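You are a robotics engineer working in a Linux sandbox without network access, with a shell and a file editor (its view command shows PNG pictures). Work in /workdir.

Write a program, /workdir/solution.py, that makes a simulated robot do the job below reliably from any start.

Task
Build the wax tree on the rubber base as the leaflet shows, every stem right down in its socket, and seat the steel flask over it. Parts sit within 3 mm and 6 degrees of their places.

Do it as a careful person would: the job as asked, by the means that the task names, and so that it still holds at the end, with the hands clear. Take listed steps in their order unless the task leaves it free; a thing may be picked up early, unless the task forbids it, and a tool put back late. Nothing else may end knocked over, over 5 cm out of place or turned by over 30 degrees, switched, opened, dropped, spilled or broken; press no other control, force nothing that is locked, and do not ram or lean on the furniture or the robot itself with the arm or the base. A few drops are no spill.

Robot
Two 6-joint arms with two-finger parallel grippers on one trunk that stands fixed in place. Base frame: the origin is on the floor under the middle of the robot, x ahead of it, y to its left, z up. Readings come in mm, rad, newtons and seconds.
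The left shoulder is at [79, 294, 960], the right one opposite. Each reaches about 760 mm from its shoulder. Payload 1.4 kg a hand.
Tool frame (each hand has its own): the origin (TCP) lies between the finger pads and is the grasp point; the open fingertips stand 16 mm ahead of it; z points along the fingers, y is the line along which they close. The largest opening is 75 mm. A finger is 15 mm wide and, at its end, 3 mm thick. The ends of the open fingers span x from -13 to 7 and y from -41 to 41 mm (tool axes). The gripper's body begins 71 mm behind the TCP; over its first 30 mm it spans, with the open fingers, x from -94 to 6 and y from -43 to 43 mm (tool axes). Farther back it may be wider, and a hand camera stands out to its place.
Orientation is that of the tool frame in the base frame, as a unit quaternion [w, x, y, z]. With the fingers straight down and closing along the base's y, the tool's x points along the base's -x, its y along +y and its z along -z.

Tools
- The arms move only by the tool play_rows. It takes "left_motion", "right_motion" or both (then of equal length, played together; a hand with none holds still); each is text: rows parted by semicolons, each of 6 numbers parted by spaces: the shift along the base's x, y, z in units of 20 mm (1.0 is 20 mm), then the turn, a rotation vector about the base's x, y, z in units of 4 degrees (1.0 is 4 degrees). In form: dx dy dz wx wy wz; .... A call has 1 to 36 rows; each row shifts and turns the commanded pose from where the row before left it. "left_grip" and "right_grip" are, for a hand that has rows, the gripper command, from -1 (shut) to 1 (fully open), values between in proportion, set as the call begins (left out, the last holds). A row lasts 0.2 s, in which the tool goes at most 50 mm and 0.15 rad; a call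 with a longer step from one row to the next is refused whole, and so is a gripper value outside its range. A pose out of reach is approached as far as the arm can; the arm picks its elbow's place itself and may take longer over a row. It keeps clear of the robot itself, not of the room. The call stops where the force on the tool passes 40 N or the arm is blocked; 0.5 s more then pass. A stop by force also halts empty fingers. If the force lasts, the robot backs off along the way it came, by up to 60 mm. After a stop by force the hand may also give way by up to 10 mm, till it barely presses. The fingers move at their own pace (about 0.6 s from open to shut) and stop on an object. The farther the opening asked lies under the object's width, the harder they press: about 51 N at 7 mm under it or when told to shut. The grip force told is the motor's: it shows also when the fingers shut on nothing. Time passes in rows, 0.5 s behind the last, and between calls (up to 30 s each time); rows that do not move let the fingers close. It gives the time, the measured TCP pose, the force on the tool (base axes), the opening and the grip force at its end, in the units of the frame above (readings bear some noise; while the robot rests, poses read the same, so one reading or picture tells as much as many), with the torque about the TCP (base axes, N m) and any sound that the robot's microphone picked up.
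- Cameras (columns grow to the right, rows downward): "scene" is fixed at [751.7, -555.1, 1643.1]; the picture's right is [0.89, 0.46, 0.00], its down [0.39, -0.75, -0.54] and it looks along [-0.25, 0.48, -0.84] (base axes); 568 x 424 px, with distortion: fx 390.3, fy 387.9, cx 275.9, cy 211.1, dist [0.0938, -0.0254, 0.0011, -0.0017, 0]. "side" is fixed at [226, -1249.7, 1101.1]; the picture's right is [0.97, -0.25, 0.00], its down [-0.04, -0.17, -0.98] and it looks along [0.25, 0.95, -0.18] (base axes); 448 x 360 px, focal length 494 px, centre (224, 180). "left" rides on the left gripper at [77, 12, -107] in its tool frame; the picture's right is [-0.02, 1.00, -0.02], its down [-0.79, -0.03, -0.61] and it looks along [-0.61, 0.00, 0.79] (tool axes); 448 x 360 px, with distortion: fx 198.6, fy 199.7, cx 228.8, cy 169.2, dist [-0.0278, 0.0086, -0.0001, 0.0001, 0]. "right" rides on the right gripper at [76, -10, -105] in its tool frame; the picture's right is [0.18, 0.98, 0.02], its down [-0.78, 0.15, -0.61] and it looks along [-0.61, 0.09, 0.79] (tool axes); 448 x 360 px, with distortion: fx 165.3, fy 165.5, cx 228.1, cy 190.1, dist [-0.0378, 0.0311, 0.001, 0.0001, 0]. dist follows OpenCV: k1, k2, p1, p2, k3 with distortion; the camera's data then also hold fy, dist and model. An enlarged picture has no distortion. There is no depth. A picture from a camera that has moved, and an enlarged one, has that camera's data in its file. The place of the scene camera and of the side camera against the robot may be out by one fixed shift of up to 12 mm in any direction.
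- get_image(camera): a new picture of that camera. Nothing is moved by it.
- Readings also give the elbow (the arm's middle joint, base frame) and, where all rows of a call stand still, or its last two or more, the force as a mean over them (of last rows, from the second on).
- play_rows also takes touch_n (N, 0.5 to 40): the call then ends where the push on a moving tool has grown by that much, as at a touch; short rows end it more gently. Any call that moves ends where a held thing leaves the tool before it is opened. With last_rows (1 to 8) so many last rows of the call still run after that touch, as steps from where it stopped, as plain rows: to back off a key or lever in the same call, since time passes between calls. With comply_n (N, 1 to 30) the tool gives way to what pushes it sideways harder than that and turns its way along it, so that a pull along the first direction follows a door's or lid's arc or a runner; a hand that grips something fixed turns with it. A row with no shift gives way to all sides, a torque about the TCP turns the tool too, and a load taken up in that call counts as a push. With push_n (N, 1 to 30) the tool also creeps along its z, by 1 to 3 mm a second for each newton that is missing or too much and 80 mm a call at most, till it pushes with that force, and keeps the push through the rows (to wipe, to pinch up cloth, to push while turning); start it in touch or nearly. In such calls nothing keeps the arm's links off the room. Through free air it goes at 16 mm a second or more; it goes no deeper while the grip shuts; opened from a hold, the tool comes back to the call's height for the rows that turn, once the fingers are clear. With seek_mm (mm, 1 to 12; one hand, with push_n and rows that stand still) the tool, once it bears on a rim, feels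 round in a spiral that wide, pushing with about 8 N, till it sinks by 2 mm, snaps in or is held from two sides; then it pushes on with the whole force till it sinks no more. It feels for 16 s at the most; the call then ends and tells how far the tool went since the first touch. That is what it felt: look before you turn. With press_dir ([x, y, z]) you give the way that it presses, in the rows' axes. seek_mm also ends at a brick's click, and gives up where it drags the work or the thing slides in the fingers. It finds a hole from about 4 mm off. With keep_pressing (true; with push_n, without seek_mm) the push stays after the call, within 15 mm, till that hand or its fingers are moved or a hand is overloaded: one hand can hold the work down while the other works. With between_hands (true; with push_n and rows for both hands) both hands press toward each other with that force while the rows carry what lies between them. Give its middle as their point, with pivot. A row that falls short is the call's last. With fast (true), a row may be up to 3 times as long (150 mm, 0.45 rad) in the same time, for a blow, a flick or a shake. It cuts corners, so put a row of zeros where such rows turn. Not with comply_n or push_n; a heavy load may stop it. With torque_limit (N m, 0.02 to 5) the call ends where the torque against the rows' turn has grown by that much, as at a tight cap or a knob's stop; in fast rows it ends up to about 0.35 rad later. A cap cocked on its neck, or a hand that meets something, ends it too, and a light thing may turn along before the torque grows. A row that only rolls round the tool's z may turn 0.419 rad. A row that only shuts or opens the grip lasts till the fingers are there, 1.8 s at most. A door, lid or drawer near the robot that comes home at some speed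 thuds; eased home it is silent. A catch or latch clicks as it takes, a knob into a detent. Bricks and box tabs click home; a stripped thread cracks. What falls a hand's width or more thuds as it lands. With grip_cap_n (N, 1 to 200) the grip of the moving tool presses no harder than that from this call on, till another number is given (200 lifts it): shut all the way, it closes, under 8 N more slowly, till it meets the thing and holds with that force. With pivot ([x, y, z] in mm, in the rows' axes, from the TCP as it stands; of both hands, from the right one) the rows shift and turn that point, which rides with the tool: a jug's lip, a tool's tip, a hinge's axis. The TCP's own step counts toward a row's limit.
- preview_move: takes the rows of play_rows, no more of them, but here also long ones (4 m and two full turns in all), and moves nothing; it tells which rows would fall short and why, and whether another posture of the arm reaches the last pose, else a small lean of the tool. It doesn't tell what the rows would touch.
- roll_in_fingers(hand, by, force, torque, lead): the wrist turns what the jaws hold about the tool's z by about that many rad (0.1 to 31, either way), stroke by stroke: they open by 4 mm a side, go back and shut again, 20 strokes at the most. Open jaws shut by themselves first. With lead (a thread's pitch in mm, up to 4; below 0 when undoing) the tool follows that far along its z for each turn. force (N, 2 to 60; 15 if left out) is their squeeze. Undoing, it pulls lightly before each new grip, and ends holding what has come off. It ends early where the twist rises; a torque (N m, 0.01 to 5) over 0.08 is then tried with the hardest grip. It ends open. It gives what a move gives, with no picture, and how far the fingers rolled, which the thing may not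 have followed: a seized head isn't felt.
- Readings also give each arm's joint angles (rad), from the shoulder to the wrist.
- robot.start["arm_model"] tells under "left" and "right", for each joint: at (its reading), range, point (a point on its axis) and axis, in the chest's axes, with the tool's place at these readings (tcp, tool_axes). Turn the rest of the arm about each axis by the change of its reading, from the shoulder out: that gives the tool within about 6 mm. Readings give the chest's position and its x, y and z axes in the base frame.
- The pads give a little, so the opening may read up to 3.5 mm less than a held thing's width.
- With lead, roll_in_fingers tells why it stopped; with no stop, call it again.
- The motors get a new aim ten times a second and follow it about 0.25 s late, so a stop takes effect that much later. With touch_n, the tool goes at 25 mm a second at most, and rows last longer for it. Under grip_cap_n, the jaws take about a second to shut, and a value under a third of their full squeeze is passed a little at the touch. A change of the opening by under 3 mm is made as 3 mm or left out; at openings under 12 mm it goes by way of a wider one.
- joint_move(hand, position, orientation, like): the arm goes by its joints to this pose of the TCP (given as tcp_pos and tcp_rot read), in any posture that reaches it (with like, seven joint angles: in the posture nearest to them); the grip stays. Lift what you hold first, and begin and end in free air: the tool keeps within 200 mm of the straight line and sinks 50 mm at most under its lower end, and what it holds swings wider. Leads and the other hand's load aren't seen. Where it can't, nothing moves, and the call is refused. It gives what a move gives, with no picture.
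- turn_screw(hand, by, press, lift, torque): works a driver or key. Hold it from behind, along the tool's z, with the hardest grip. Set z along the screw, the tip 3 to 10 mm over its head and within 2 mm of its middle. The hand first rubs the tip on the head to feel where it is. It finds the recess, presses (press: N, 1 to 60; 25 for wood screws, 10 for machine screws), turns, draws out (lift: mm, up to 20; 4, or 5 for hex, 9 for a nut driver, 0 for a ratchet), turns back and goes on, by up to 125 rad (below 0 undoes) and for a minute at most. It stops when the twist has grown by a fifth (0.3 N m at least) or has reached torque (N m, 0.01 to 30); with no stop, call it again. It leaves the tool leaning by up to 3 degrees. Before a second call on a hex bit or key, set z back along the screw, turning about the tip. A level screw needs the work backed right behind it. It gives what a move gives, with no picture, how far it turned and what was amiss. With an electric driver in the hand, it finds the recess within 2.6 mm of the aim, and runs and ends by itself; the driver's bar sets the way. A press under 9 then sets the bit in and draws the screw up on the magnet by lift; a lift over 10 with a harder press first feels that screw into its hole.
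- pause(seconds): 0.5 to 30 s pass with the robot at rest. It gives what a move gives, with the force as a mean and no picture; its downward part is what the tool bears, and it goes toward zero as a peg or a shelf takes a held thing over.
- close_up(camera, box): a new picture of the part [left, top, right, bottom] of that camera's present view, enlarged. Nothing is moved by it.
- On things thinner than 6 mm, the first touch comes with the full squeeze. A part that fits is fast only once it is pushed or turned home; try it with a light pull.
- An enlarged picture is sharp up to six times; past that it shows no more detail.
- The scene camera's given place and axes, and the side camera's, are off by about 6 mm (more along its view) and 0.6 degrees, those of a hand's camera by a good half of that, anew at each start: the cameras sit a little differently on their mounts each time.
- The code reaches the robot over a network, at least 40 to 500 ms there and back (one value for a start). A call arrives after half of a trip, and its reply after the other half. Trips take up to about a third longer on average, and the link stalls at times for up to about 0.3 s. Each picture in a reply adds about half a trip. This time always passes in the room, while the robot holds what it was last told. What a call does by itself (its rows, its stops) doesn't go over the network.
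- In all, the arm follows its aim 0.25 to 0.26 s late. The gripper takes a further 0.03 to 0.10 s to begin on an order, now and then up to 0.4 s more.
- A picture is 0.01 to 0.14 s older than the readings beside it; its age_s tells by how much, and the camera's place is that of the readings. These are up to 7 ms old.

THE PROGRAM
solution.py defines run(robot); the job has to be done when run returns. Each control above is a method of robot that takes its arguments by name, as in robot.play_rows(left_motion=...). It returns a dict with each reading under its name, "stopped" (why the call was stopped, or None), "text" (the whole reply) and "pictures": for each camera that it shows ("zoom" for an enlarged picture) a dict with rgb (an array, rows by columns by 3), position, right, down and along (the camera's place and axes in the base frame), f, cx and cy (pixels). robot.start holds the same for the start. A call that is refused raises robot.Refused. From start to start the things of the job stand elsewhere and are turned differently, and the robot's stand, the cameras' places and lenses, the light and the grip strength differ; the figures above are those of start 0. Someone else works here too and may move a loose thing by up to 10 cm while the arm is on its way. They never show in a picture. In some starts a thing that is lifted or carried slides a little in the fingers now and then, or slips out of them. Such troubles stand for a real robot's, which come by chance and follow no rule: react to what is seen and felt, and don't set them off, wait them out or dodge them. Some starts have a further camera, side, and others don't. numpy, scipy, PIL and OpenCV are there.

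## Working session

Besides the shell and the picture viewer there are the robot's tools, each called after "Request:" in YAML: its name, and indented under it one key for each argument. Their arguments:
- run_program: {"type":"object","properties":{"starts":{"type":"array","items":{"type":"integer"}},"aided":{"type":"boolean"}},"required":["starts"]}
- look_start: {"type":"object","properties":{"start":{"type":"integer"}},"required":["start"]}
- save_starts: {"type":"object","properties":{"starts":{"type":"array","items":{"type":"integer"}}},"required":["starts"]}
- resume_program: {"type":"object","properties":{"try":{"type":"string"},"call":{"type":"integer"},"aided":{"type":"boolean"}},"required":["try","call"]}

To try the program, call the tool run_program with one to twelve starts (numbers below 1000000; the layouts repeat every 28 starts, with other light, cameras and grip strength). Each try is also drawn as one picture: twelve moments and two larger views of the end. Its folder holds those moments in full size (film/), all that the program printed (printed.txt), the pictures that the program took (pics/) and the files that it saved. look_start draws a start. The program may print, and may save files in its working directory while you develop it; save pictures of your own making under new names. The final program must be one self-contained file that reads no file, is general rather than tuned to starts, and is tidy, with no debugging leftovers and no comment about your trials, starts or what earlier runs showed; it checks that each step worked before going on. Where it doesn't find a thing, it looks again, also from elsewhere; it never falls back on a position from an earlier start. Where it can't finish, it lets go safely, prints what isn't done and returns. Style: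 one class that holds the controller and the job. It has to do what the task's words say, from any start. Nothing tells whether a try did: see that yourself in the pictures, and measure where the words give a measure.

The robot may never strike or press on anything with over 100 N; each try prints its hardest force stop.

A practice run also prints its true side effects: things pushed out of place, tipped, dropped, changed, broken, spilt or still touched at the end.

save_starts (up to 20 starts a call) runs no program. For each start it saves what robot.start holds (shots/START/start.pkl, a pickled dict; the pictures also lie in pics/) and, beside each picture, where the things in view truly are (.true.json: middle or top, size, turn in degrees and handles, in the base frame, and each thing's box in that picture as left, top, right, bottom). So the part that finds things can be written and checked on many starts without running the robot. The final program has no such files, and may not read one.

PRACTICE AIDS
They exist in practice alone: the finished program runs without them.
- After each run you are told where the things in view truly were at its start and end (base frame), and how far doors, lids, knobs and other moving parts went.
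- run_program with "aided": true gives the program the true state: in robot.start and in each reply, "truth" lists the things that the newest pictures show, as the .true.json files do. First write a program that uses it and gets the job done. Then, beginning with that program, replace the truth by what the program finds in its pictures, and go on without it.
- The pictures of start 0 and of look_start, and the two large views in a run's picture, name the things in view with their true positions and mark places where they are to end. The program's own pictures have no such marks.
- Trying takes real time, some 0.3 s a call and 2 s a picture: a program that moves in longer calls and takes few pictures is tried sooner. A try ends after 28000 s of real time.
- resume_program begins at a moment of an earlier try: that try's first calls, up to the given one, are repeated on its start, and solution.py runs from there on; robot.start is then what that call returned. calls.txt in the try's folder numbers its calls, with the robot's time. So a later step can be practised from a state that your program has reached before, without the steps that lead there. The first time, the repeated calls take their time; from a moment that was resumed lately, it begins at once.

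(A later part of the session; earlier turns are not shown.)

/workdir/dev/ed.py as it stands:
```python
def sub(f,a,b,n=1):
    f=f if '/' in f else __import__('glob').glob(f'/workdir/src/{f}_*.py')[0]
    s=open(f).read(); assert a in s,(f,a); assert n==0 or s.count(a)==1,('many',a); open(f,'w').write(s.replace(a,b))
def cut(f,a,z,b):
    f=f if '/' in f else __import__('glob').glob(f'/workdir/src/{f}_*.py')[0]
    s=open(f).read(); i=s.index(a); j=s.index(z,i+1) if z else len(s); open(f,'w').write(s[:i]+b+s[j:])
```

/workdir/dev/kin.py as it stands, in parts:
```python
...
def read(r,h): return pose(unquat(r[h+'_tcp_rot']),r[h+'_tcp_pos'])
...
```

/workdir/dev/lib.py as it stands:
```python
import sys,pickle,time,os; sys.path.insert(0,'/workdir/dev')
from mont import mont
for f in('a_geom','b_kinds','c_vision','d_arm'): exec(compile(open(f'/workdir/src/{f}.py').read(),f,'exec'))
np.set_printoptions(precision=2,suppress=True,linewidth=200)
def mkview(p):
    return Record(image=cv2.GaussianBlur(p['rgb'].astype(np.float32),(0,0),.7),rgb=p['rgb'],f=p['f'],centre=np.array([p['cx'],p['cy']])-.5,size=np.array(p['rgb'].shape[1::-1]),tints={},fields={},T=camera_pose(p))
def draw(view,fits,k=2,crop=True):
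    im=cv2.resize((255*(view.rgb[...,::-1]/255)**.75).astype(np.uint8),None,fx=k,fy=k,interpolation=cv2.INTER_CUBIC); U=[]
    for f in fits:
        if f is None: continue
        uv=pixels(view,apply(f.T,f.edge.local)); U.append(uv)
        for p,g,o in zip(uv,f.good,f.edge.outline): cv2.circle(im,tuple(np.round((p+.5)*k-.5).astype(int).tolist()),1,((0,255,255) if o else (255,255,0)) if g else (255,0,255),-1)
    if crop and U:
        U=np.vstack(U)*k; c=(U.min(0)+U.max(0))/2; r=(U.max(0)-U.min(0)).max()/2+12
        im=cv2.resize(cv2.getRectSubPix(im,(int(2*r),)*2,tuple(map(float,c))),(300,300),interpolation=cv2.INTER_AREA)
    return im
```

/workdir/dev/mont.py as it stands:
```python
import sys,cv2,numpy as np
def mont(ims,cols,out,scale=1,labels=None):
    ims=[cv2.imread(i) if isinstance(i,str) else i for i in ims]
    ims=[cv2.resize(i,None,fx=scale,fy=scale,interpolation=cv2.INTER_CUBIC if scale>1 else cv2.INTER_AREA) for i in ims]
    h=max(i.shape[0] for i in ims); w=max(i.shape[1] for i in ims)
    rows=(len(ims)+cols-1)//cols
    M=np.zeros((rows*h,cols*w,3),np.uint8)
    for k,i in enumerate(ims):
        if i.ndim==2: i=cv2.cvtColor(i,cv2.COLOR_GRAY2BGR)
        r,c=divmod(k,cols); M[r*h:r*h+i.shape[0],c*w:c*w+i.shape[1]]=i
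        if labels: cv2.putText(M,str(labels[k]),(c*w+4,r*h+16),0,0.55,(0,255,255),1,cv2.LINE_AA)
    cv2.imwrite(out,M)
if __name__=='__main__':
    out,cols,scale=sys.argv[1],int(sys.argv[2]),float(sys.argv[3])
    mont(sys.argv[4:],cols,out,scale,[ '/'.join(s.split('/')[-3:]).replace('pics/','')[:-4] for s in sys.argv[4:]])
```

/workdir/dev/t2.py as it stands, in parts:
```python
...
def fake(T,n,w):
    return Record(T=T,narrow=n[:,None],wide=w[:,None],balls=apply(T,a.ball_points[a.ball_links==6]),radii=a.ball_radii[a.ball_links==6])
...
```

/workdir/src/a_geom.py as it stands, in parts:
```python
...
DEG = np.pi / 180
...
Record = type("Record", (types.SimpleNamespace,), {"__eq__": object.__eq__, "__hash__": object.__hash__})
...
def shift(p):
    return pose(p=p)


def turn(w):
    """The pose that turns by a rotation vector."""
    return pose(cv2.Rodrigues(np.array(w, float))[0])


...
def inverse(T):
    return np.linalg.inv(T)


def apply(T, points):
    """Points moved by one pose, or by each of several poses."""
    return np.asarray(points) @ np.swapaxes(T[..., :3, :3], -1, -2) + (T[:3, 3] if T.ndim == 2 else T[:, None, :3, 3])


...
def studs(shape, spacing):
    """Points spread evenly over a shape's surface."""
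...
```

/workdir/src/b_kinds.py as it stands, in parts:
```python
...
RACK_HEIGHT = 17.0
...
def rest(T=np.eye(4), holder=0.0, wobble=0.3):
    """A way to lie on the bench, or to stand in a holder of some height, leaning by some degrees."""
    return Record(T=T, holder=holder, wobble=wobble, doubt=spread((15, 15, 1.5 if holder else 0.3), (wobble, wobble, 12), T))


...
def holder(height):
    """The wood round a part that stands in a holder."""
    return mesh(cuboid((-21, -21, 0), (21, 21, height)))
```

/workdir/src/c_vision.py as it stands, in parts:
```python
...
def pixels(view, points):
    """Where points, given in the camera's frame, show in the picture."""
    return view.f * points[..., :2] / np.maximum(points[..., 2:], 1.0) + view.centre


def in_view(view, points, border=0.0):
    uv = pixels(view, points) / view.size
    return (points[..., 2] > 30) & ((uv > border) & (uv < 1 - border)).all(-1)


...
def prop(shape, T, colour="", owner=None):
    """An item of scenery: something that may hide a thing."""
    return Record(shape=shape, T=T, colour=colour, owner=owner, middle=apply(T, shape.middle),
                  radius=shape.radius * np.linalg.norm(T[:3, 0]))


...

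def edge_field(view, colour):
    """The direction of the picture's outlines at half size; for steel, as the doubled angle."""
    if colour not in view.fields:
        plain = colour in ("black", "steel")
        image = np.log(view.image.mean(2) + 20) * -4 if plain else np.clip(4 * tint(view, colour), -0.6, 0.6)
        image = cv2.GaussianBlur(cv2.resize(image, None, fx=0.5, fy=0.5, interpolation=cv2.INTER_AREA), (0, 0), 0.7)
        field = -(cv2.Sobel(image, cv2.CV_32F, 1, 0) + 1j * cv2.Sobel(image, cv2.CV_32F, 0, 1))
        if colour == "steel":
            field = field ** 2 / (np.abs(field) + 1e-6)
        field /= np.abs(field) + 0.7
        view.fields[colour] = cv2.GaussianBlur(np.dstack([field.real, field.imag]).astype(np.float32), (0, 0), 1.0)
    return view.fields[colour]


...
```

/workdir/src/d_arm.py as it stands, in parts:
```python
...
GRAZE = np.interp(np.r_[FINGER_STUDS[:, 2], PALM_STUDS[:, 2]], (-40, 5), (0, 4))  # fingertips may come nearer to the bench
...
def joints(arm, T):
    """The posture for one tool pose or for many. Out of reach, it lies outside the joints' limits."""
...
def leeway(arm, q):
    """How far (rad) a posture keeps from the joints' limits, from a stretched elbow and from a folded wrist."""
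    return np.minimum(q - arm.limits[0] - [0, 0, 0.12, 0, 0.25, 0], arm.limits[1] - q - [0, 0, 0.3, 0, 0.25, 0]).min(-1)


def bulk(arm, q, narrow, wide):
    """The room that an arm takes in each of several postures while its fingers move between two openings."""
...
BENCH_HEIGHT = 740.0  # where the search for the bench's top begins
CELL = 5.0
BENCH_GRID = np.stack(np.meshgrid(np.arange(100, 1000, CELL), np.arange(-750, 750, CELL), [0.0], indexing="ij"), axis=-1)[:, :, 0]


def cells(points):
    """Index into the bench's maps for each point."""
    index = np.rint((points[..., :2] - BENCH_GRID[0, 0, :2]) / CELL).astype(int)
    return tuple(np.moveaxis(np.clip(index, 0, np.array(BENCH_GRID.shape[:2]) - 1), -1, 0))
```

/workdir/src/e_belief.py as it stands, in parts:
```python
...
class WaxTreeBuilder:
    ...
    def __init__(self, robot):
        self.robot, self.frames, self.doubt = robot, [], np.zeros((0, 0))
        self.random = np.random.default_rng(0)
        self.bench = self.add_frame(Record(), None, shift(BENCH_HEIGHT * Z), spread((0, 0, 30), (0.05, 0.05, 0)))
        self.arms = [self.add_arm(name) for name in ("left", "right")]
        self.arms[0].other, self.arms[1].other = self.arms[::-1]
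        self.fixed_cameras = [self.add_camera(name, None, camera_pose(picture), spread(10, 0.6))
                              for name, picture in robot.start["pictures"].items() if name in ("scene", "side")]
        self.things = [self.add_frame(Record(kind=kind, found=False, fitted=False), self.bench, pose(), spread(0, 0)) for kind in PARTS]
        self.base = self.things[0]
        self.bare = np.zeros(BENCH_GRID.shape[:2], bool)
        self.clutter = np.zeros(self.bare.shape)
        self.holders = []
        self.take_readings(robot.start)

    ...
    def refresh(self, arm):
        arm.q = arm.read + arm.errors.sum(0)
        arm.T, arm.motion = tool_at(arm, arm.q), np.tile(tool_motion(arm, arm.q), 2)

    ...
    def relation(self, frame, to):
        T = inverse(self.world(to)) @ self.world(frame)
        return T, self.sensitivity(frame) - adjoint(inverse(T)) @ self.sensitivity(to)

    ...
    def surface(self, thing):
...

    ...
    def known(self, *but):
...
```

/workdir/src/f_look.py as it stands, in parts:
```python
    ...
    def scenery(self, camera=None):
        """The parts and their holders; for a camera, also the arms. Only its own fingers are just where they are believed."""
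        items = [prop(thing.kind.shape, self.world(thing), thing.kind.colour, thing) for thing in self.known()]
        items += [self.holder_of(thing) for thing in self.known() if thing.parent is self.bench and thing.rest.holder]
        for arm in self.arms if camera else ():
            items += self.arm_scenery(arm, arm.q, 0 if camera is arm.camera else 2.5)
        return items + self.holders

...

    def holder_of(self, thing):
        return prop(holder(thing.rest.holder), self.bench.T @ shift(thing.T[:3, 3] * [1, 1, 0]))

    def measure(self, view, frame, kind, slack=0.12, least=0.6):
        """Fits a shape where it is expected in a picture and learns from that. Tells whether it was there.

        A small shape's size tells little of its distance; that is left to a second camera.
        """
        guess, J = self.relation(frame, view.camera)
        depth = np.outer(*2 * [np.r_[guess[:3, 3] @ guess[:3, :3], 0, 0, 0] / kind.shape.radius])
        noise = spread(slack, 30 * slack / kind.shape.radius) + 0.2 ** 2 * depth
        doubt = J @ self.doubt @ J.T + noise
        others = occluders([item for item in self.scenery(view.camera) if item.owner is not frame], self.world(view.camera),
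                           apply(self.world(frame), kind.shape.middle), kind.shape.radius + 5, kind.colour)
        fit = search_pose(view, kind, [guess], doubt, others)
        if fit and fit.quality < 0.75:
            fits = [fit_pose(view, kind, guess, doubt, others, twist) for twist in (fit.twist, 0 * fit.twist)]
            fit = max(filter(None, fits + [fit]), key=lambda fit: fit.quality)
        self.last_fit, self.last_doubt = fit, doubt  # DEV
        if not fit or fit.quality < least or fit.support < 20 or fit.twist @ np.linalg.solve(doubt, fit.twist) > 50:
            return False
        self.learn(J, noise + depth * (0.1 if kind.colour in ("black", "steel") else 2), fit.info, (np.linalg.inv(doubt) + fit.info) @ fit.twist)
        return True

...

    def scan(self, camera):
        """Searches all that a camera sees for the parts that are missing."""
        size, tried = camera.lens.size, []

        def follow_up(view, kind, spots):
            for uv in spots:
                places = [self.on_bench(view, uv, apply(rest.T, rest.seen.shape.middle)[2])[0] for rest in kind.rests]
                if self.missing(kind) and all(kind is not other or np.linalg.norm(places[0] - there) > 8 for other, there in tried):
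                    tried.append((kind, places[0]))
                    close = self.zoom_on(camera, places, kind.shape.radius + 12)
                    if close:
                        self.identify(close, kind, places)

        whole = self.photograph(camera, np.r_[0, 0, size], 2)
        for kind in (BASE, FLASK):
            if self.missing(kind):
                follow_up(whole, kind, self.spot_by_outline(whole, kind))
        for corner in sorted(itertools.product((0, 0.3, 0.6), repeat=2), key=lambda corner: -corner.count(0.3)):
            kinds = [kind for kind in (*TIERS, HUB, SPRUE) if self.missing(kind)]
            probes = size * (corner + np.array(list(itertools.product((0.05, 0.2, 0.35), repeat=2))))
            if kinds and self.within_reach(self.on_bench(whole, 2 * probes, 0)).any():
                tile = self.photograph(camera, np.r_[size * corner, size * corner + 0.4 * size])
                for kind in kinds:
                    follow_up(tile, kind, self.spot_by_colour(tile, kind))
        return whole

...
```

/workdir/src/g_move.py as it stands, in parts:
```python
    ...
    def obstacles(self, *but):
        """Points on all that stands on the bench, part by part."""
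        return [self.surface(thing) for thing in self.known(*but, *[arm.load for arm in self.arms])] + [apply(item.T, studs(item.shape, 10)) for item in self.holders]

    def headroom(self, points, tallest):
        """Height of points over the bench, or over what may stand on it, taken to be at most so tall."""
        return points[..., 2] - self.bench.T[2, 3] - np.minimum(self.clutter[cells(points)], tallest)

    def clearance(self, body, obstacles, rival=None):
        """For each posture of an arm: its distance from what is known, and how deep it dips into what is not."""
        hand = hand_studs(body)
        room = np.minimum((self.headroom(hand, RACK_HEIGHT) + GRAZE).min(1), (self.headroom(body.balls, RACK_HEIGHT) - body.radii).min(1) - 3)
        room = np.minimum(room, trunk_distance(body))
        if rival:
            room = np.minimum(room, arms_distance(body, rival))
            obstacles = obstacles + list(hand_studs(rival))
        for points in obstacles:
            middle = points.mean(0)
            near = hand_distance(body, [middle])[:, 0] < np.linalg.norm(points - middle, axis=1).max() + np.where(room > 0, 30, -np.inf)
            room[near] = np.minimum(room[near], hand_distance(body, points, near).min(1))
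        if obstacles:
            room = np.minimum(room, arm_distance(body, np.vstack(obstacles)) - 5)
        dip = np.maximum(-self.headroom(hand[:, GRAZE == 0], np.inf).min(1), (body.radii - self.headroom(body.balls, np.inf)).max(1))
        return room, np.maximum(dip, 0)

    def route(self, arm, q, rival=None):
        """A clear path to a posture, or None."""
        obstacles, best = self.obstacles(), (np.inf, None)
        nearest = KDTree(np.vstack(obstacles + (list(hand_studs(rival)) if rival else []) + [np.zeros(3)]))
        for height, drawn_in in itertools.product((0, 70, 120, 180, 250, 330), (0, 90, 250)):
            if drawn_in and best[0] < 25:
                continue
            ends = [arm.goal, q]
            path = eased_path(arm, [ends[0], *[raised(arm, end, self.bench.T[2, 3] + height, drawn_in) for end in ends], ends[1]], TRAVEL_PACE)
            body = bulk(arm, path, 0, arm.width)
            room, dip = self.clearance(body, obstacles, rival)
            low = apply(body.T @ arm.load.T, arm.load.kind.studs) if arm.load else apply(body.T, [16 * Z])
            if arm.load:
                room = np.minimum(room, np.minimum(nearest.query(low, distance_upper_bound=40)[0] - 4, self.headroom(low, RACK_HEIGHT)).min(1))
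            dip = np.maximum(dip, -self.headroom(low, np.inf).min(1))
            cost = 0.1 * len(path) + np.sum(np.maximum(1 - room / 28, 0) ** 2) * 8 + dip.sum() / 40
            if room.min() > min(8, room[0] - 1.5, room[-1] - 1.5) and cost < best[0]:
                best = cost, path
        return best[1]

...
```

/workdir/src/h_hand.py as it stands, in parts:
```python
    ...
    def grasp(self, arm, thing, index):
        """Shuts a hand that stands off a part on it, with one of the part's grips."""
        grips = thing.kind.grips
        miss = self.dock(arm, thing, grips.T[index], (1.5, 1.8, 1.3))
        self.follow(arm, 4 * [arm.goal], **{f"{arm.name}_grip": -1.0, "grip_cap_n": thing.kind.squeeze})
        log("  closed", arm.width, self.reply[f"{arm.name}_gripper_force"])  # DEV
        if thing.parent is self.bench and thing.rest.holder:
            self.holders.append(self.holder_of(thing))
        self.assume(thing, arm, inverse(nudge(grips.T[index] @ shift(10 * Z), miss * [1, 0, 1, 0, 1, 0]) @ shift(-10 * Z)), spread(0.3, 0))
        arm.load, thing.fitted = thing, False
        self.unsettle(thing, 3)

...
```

View /workdir/v/a.png

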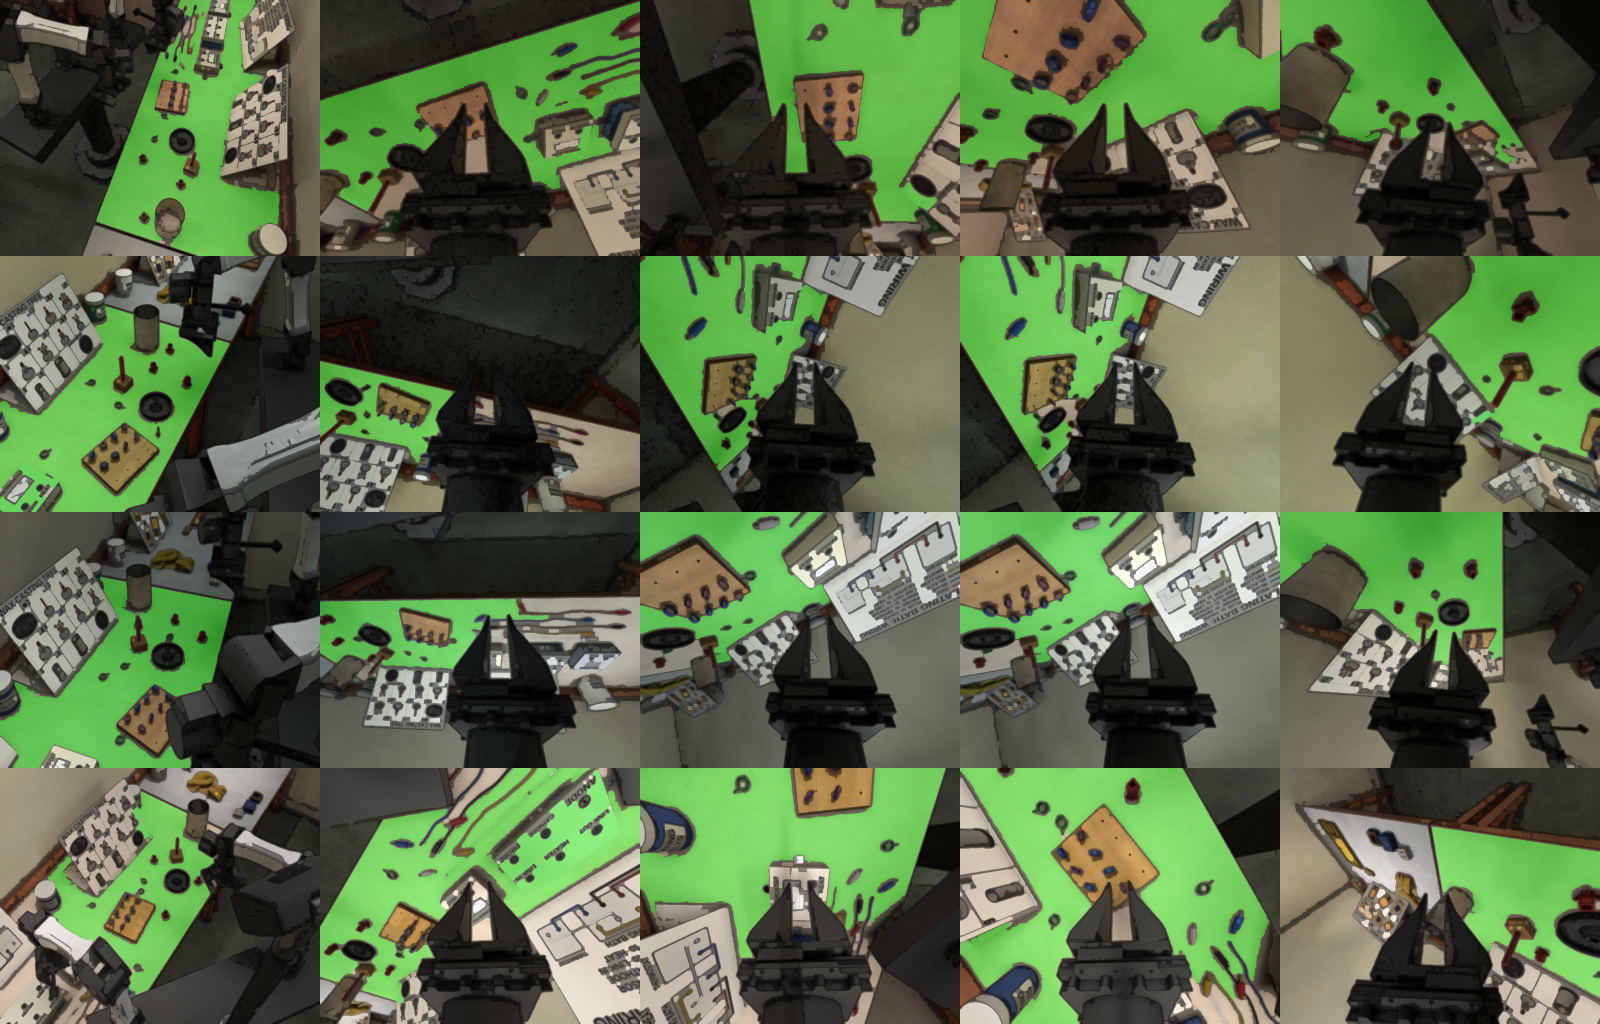

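```bash
cd /workdir && python3 - <<'E'
exec(open('/workdir/dev/ed.py').read())
sub('c','''def edge_field(''','''def plain_area(view, uv):
    """Mask of the area without edges in which most of some pixels lie."""
    shade = np.log(cv2.GaussianBlur(view.image, (0, 0), 2) + 15)
    slope = np.linalg.norm([cv2.Sobel(shade, cv2.CV_32F, *way) / 8 for way in ((1, 0), (0, 1))], axis=(0, 3))
    areas = cv2.connectedComponents(cv2.erode((slope < 0.014).astype(np.uint8), np.ones((5, 5))), connectivity=4)[1]
    chosen = 1 + np.bincount(areas[uv[:, 1], uv[:, 0]], minlength=2)[1:].argmax()
    return cv2.dilate((areas == chosen).astype(np.uint8), np.ones((11, 11)))


def edge_field(''')
sub('d','CELL = 5.0\n','CELL = 5.0\nLEVELS = np.r_[0:60:10, 60:361:20]  # heights at which the room over the bench is charted\n')
sub('e','self.clutter = np.zeros(self.bare.shape)','self.clutter = np.full(self.bare.shape, LEVELS[-1])')
sub('f','''    def scan(self, camera):''','''    def chart(self, view):
        """Notes where a picture shows the bare bench: nothing stands there, nor between there and the camera."""
        seen = apply(self.relation(self.bench, view.camera)[0], BENCH_GRID + LEVELS[:, None, None, None] * Z)
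        shows, uv = in_view(view, seen), np.clip(pixels(view, seen), 0, view.size - 1).astype(int)
        distances = {thing: np.linalg.norm((BENCH_GRID - thing.T[:3, 3])[..., :2], axis=-1) for thing in self.known() if thing.parent is self.bench}
        round_parts = shows[0] & np.any([distance < 90 for distance in distances.values()], axis=0)
        if round_parts.sum() < 1500:
            return
        bench = plain_area(view, uv[0, round_parts])
        self.bare |= shows[0] & (bench[uv[0, ..., 1], uv[0, ..., 0]] > 0)
        free = shows & (cv2.morphologyEx(bench, cv2.MORPH_CLOSE, np.ones((25, 25)))[uv[..., 1], uv[..., 0]] > 0)
        self.clutter = np.minimum(self.clutter, np.where(free.any(0), LEVELS[free.argmax(0)], LEVELS[-1]))
        for thing, distance in distances.items():
            under = distance < min(thing.kind.shape.radius, 54) + 9
            self.clutter[under] = np.minimum(self.clutter[under], thing.rest.holder)
            self.bare[under] |= not thing.rest.holder
        self.clutter[beyond_front_edge(self.bare)] = 0

    def scan(self, camera):''')
open('src/d_arm.py','a').write('''
def beyond_front_edge(bare):
    """The cells between the robot and the bench."""
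    outline = cv2.fillConvexPoly(np.zeros(bare.shape, np.uint8), cv2.convexHull(np.argwhere(bare)[:, ::-1]), 1)
    columns = np.flatnonzero(outline.any(0))
    front = outline.argmax(0)[columns]
    slant = np.median(front[20:] - front[:-20]) / 20
    return np.arange(len(bare))[:, None] < np.median(front - slant * columns) + slant * np.arange(bare.shape[1]) + 3

''')
E
cat > dev/fake.py <<'E'
# offline builder with ideal perception, from surveyed states
exec(open('/workdir/dev/lib.py').read())
import glob,traceback
def log(*a):
    if VERB: print(*a,flush=True)
VERB=0
exec(compile(''.join(open(f).read() for f in sorted(glob.glob('/workdir/src/[e-y]_*.py'))),'cls','exec'))
def thaw(d,cls=WaxTreeBuilder):
    S,W=pickle.load(open(d+'/state.pkl','rb')); st=pickle.load(open(d+'/tape.pkl','rb'))[0]
    b=cls(Record(start=st,n=0,Refused=KeyError)); b.doubt=S['doubt']
    for f,s in zip(b.frames,S['frames']):
        for k,v in s.items(): setattr(f,k,(None if v is None else b.frames[v]) if k=='parent' else f.kind.rests[v] if k=='rest' else v if v.ndim else v.item())
    for a in b.arms: b.refresh(a)
    for name,rgb,f,c,T,_ in W:
        cam=Record(parent=b.bench,T=T,slot=slice(0,6),motion=np.eye(6))
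        b.chart(Record(image=cv2.GaussianBlur(cv2.resize(rgb,None,fx=2,fy=2).astype(np.float32),(0,0),.7),f=f,centre=c,size=2*np.array(rgb.shape[1::-1]),camera=cam))
    return b
def mapim(b):
    im=cv2.applyColorMap((255*np.sqrt(b.clutter/360)).astype(np.uint8),cv2.COLORMAP_JET); im[b.bare]=200; im=cv2.resize(im,None,fx=2,fy=2,interpolation=0)
    for t in b.known():
        i,j=cells(b.surface(t)); im[2*i,2*j]={'red':(0,0,255),'green':(0,120,0)}.get(t.kind.colour,(0,0,0))
    return im[::-1,::-1][20:,40:-40].copy()
E
cat > dev/m2.py <<'E'
exec(open('/workdir/dev/fake.py').read())
t=time.time();D=sorted(glob.glob('runs/022_*')); mont([mapim(thaw(d)) for d in D],4,'v/a.png',.75,[d[9:] for d in D]); print(time.time()-t)
E
export OMP_NUM_THREADS=1 OPENBLAS_NUM_THREADS=1; python3 dev/m2.py
```

```text
17.709601163864136
```

View /workdir/v/a.png

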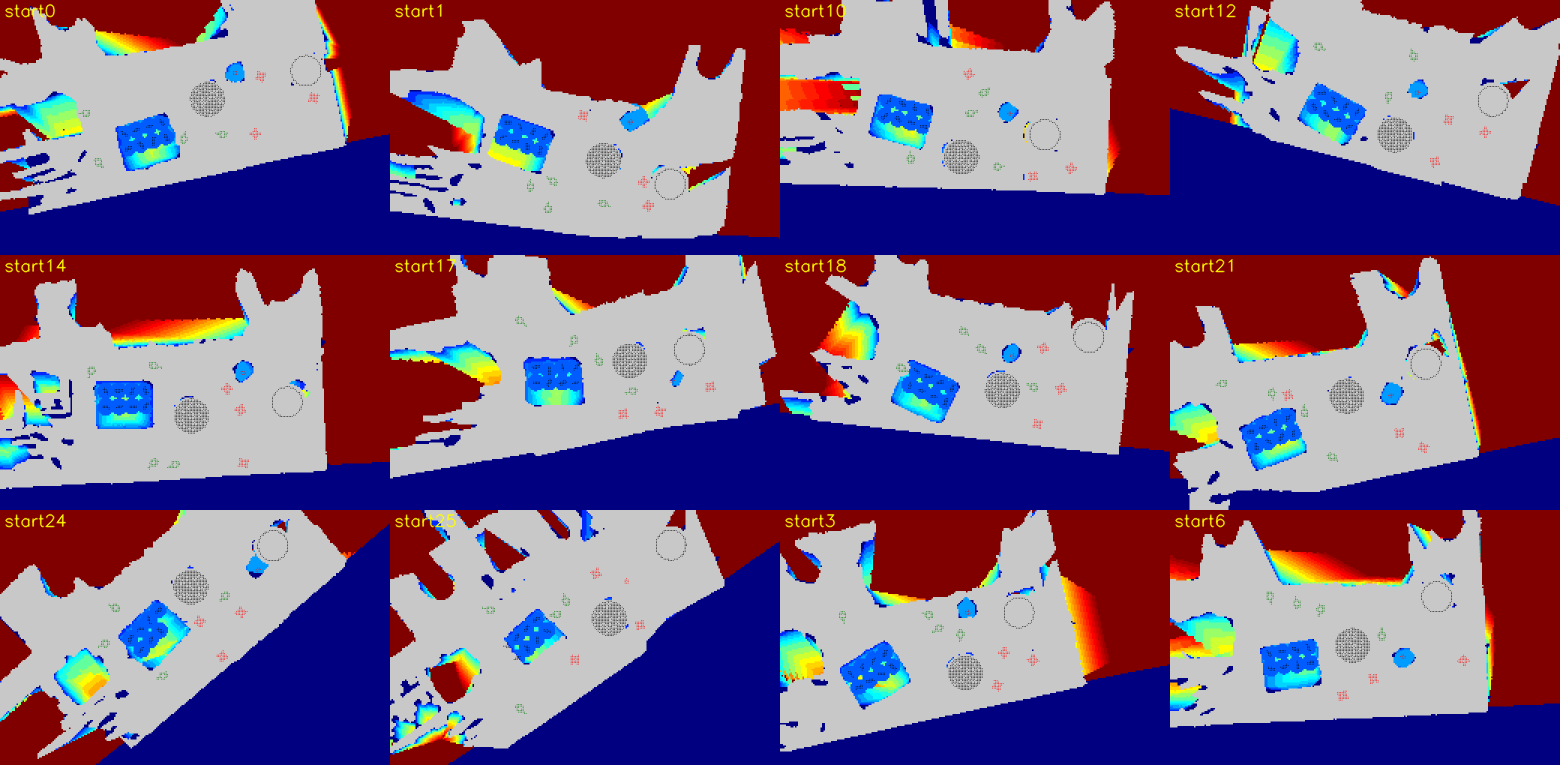

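```bash
cd /workdir && python3 - <<'E'
exec(open('/workdir/dev/ed.py').read())
cut('f','    def chart(','    def scan(','''    def chart(self, view):
        """Notes where a picture shows the bare bench or rack: nothing stands there, nor between there and the camera."""
        T = self.relation(self.bench, view.camera)[0]
        seen = apply(T, BENCH_GRID + LEVELS[:, None, None, None] * Z)
        shows = in_view(view, seen) & (np.sum(seen ** 2, axis=-1) < 2.8 * view.f * (seen @ T[:3, 2]) ** 2 / inverse(T)[2, 3])
        column, row = np.moveaxis(np.clip(pixels(view, seen), 0, view.size - 1).astype(int), -1, 0)
        distances = {thing: np.linalg.norm((BENCH_GRID - thing.T[:3, 3])[..., :2], axis=-1) for thing in self.known() if thing.parent is self.bench}
        for level, radius in enumerate((90, 30)):
            near = shows[level] & np.any([distance < radius for thing, distance in distances.items() if thing.rest.holder == LEVELS[level]], axis=0)
            if near.sum() > 8 * radius:
                top = plain_area(view, row[level, near], column[level, near])
                self.bare += shows[0] & (top[row[0], column[0]] > level)
                free = (shows & (cv2.morphologyEx(top, cv2.MORPH_CLOSE, np.ones((19, 19)))[row, column] > 0))[level:]
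                self.clutter = np.minimum(self.clutter, np.where(free.any(0), LEVELS[level + free.argmax(0)], LEVELS[-1]))
        for thing, distance in distances.items():
            under = distance < (22 if thing.rest.holder else min(thing.kind.shape.radius, 54) + 12)
            self.clutter[under] = thing.rest.holder or np.minimum(self.clutter[under], 0)
            self.bare[under] = 0 if thing.rest.holder else 2
        if self.bare.sum() > 3000:
            self.clutter[beyond_front_edge(self.bare)] = 0

''')
sub('f','thing.rest.holder or np.minimum(self.clutter[under], 0)','thing.rest.holder')
sub('c','def plain_area(view, uv):','def plain_area(view, rows, columns):')
sub('c','areas[uv[:, 1], uv[:, 0]]','areas[rows, columns]')
sub('c','np.ones((5, 5))), connectivity','np.ones((7, 7))), connectivity')
sub('c','np.ones((11, 11)))','np.ones((13, 13)))')
sub('e','np.zeros(BENCH_GRID.shape[:2], bool)','np.zeros(BENCH_GRID.shape[:2], int)  # how many pictures showed the bench there')
sub('/workdir/dev/fake.py','im[b.bare]=200','im[b.bare>0]=140; im[b.bare>1]=210')
E
export OMP_NUM_THREADS=1 OPENBLAS_NUM_THREADS=1; python3 dev/m2.py
```

```text
20.356186151504517
```

View /workdir/v/a.png

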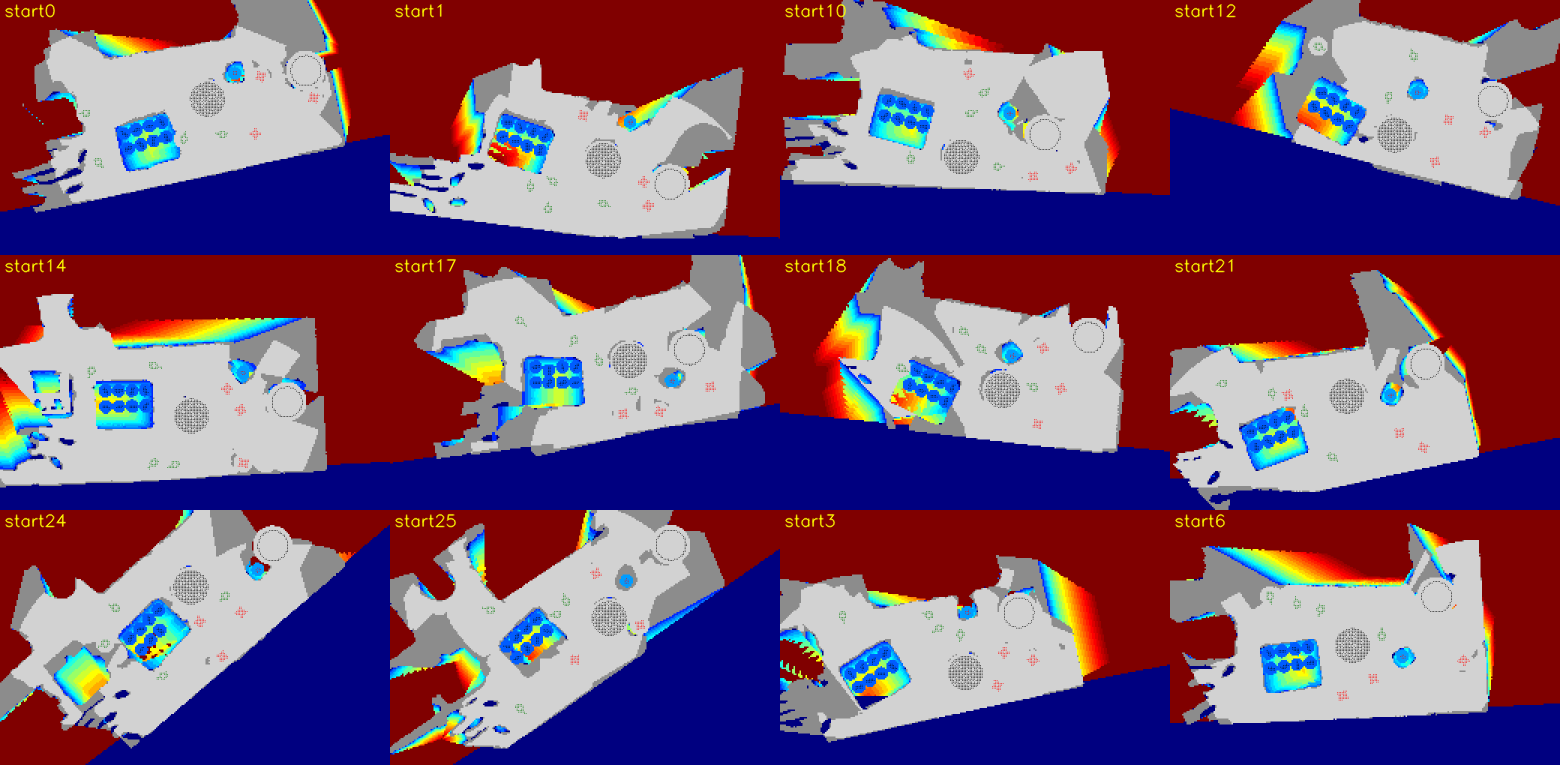

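```bash
cd /workdir && python3 - <<'E'
exec(open('/workdir/dev/ed.py').read())
sub('d','np.r_[0:60:10, 60:361:20]','np.r_[0, RACK_HEIGHT, 40:361:20]')
sub('e','self.clutter = np.full(self.bare.shape, LEVELS[-1])\n        self.holders = []','self.clutter = self.unseen = np.full(self.bare.shape, LEVELS[-1])  # how tall an unknown thing there might be')
sub('f','self.clutter = np.minimum(self.clutter, np.where(free','self.unseen = np.minimum(self.unseen, np.where(free')
cut('f','            under = distance <','    def scan(','''            under = distance < (thing.rest.holder + 3 if thing.rest.holder else min(thing.kind.shape.radius, 54) + 10)
            self.unseen[under], self.bare[under] = thing.rest.holder, 0 if thing.rest.holder else 2
        self.clutter = self.unseen * ~beyond_front_edge(self.bare) if self.bare.sum() > 3000 else self.unseen

''')
sub('f','return items + self.holders','return items')
sub('f','''items += [self.holder_of(thing) for thing in self.known() if thing.parent is self.bench and thing.rest.holder]''','''items += [prop(holder(thing.rest.holder), self.bench.T @ shift(thing.T[:3, 3] * [1, 1, 0]))
                  for thing in self.known() if thing.parent is self.bench and thing.rest.holder]''')
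cut('f','    def holder_of','    def measure(','')
sub('g',' + [apply(item.T, studs(item.shape, 10)) for item in self.holders]','')
cut('g','    def headroom(','    def clearance(','''    def headroom(self, points, wary=False):
        """Height of points over the bench and the holders; if wary, over all that might stand there."""
        tops = self.clutter[cells(points)]
        return points[..., 2] - self.bench.T[2, 3] - np.where(wary | (tops < LEVELS[2]), tops, RACK_HEIGHT)

''')
sub('g',', RACK_HEIGHT) + GRAZE',') + GRAZE'); sub('g','body.balls, RACK_HEIGHT)','body.balls)'); sub('g','(low, RACK_HEIGHT)','(low)')
sub('g','== 0], np.inf)','== 0], True)'); sub('g','body.balls, np.inf)','body.balls, True)'); sub('g','(low, np.inf)','(low, True)')
sub('h','''        if thing.parent is self.bench and thing.rest.holder:
            self.holders.append(self.holder_of(thing))
''','')
E
export OMP_NUM_THREADS=1 OPENBLAS_NUM_THREADS=1; python3 dev/m2.py; cat > dev/m3.py <<'E'
exec(open('/workdir/dev/fake.py').read())
b=thaw('runs/022_start12'); a=b.arms[0]; print(a.lengths,a.wrist,a.foot,a.limits,b.bench.T[2,3]); b.clutter[:]=0
for h,spot,w in((1,(2,0,16),0),(4.2,(2,0,13),42),(28,(1,0,9),35),(30,(2,0,13),35),(16.5,(1,0,9),25),(10,(2,0,16),0)):
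  for roll in (0,20,70,90,110):
    best=None
    for pitch in range(20,70,2):
        r=np.arange(600,800,3.); T=np.array([shift([a.foot[0]+x,a.foot[1],b.bench.T[2,3]+h])@turn(pitch*DEG*Y)@turn(roll*DEG*X)@turn(90*DEG*Y)@turn(np.pi*Z*int(sys.argv[1]))@shift(-np.array(spot)) for x in r])
        q=joints(a,T); ok=(leeway(a,q)>.05)&(b.clearance(bulk(a,q,w,w),[])[0]>2)
        if ok.any() and (not best or r[ok].max()>best[0]): best=r[ok].max(),pitch
    print(h,roll,best,end=' | ')
  print()
E
python3 dev/m3.py 0 | sed 's/np.float64//g'
```

```text
19.97507667541504
[ 19.95 263.98 252.24  74.  ] [ -43.99    0.03 -166.28] [ 60.  300.  959.9] [[-3.02 -3.11 -0.21 -1.3  -1.54 -2.06]
 [ 2.58  0.49  2.81  1.78  1.54  2.06]] 746.9891983112366
1 0 ((648.0), 54) | 1 20 ((633.0), 58) | 1 70 ((717.0), 42) | 1 90 ((756.0), 28) | 1 110 ((735.0), 42) | 
4.2 0 ((696.0), 42) | 4.2 20 None | 4.2 70 None | 4.2 90 None | 4.2 110 None | 
28 0 ((720.0), 34) | 28 20 ((729.0), 32) | 28 70 ((759.0), 20) | 28 90 ((762.0), 20) | 28 110 ((756.0), 30) | 
30 0 ((729.0), 32) | 30 20 ((735.0), 30) | 30 70 ((765.0), 20) | 30 90 ((765.0), 20) | 30 110 ((762.0), 28) | 
16.5 0 ((708.0), 38) | 16.5 20 ((717.0), 36) | 16.5 70 ((759.0), 20) | 16.5 90 ((759.0), 20) | 16.5 110 ((744.0), 36) | 
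10 0 ((714.0), 38) | 10 20 ((720.0), 36) | 10 70 ((762.0), 22) | 10 90 ((765.0), 22) | 10 110 ((750.0), 36) | 
```

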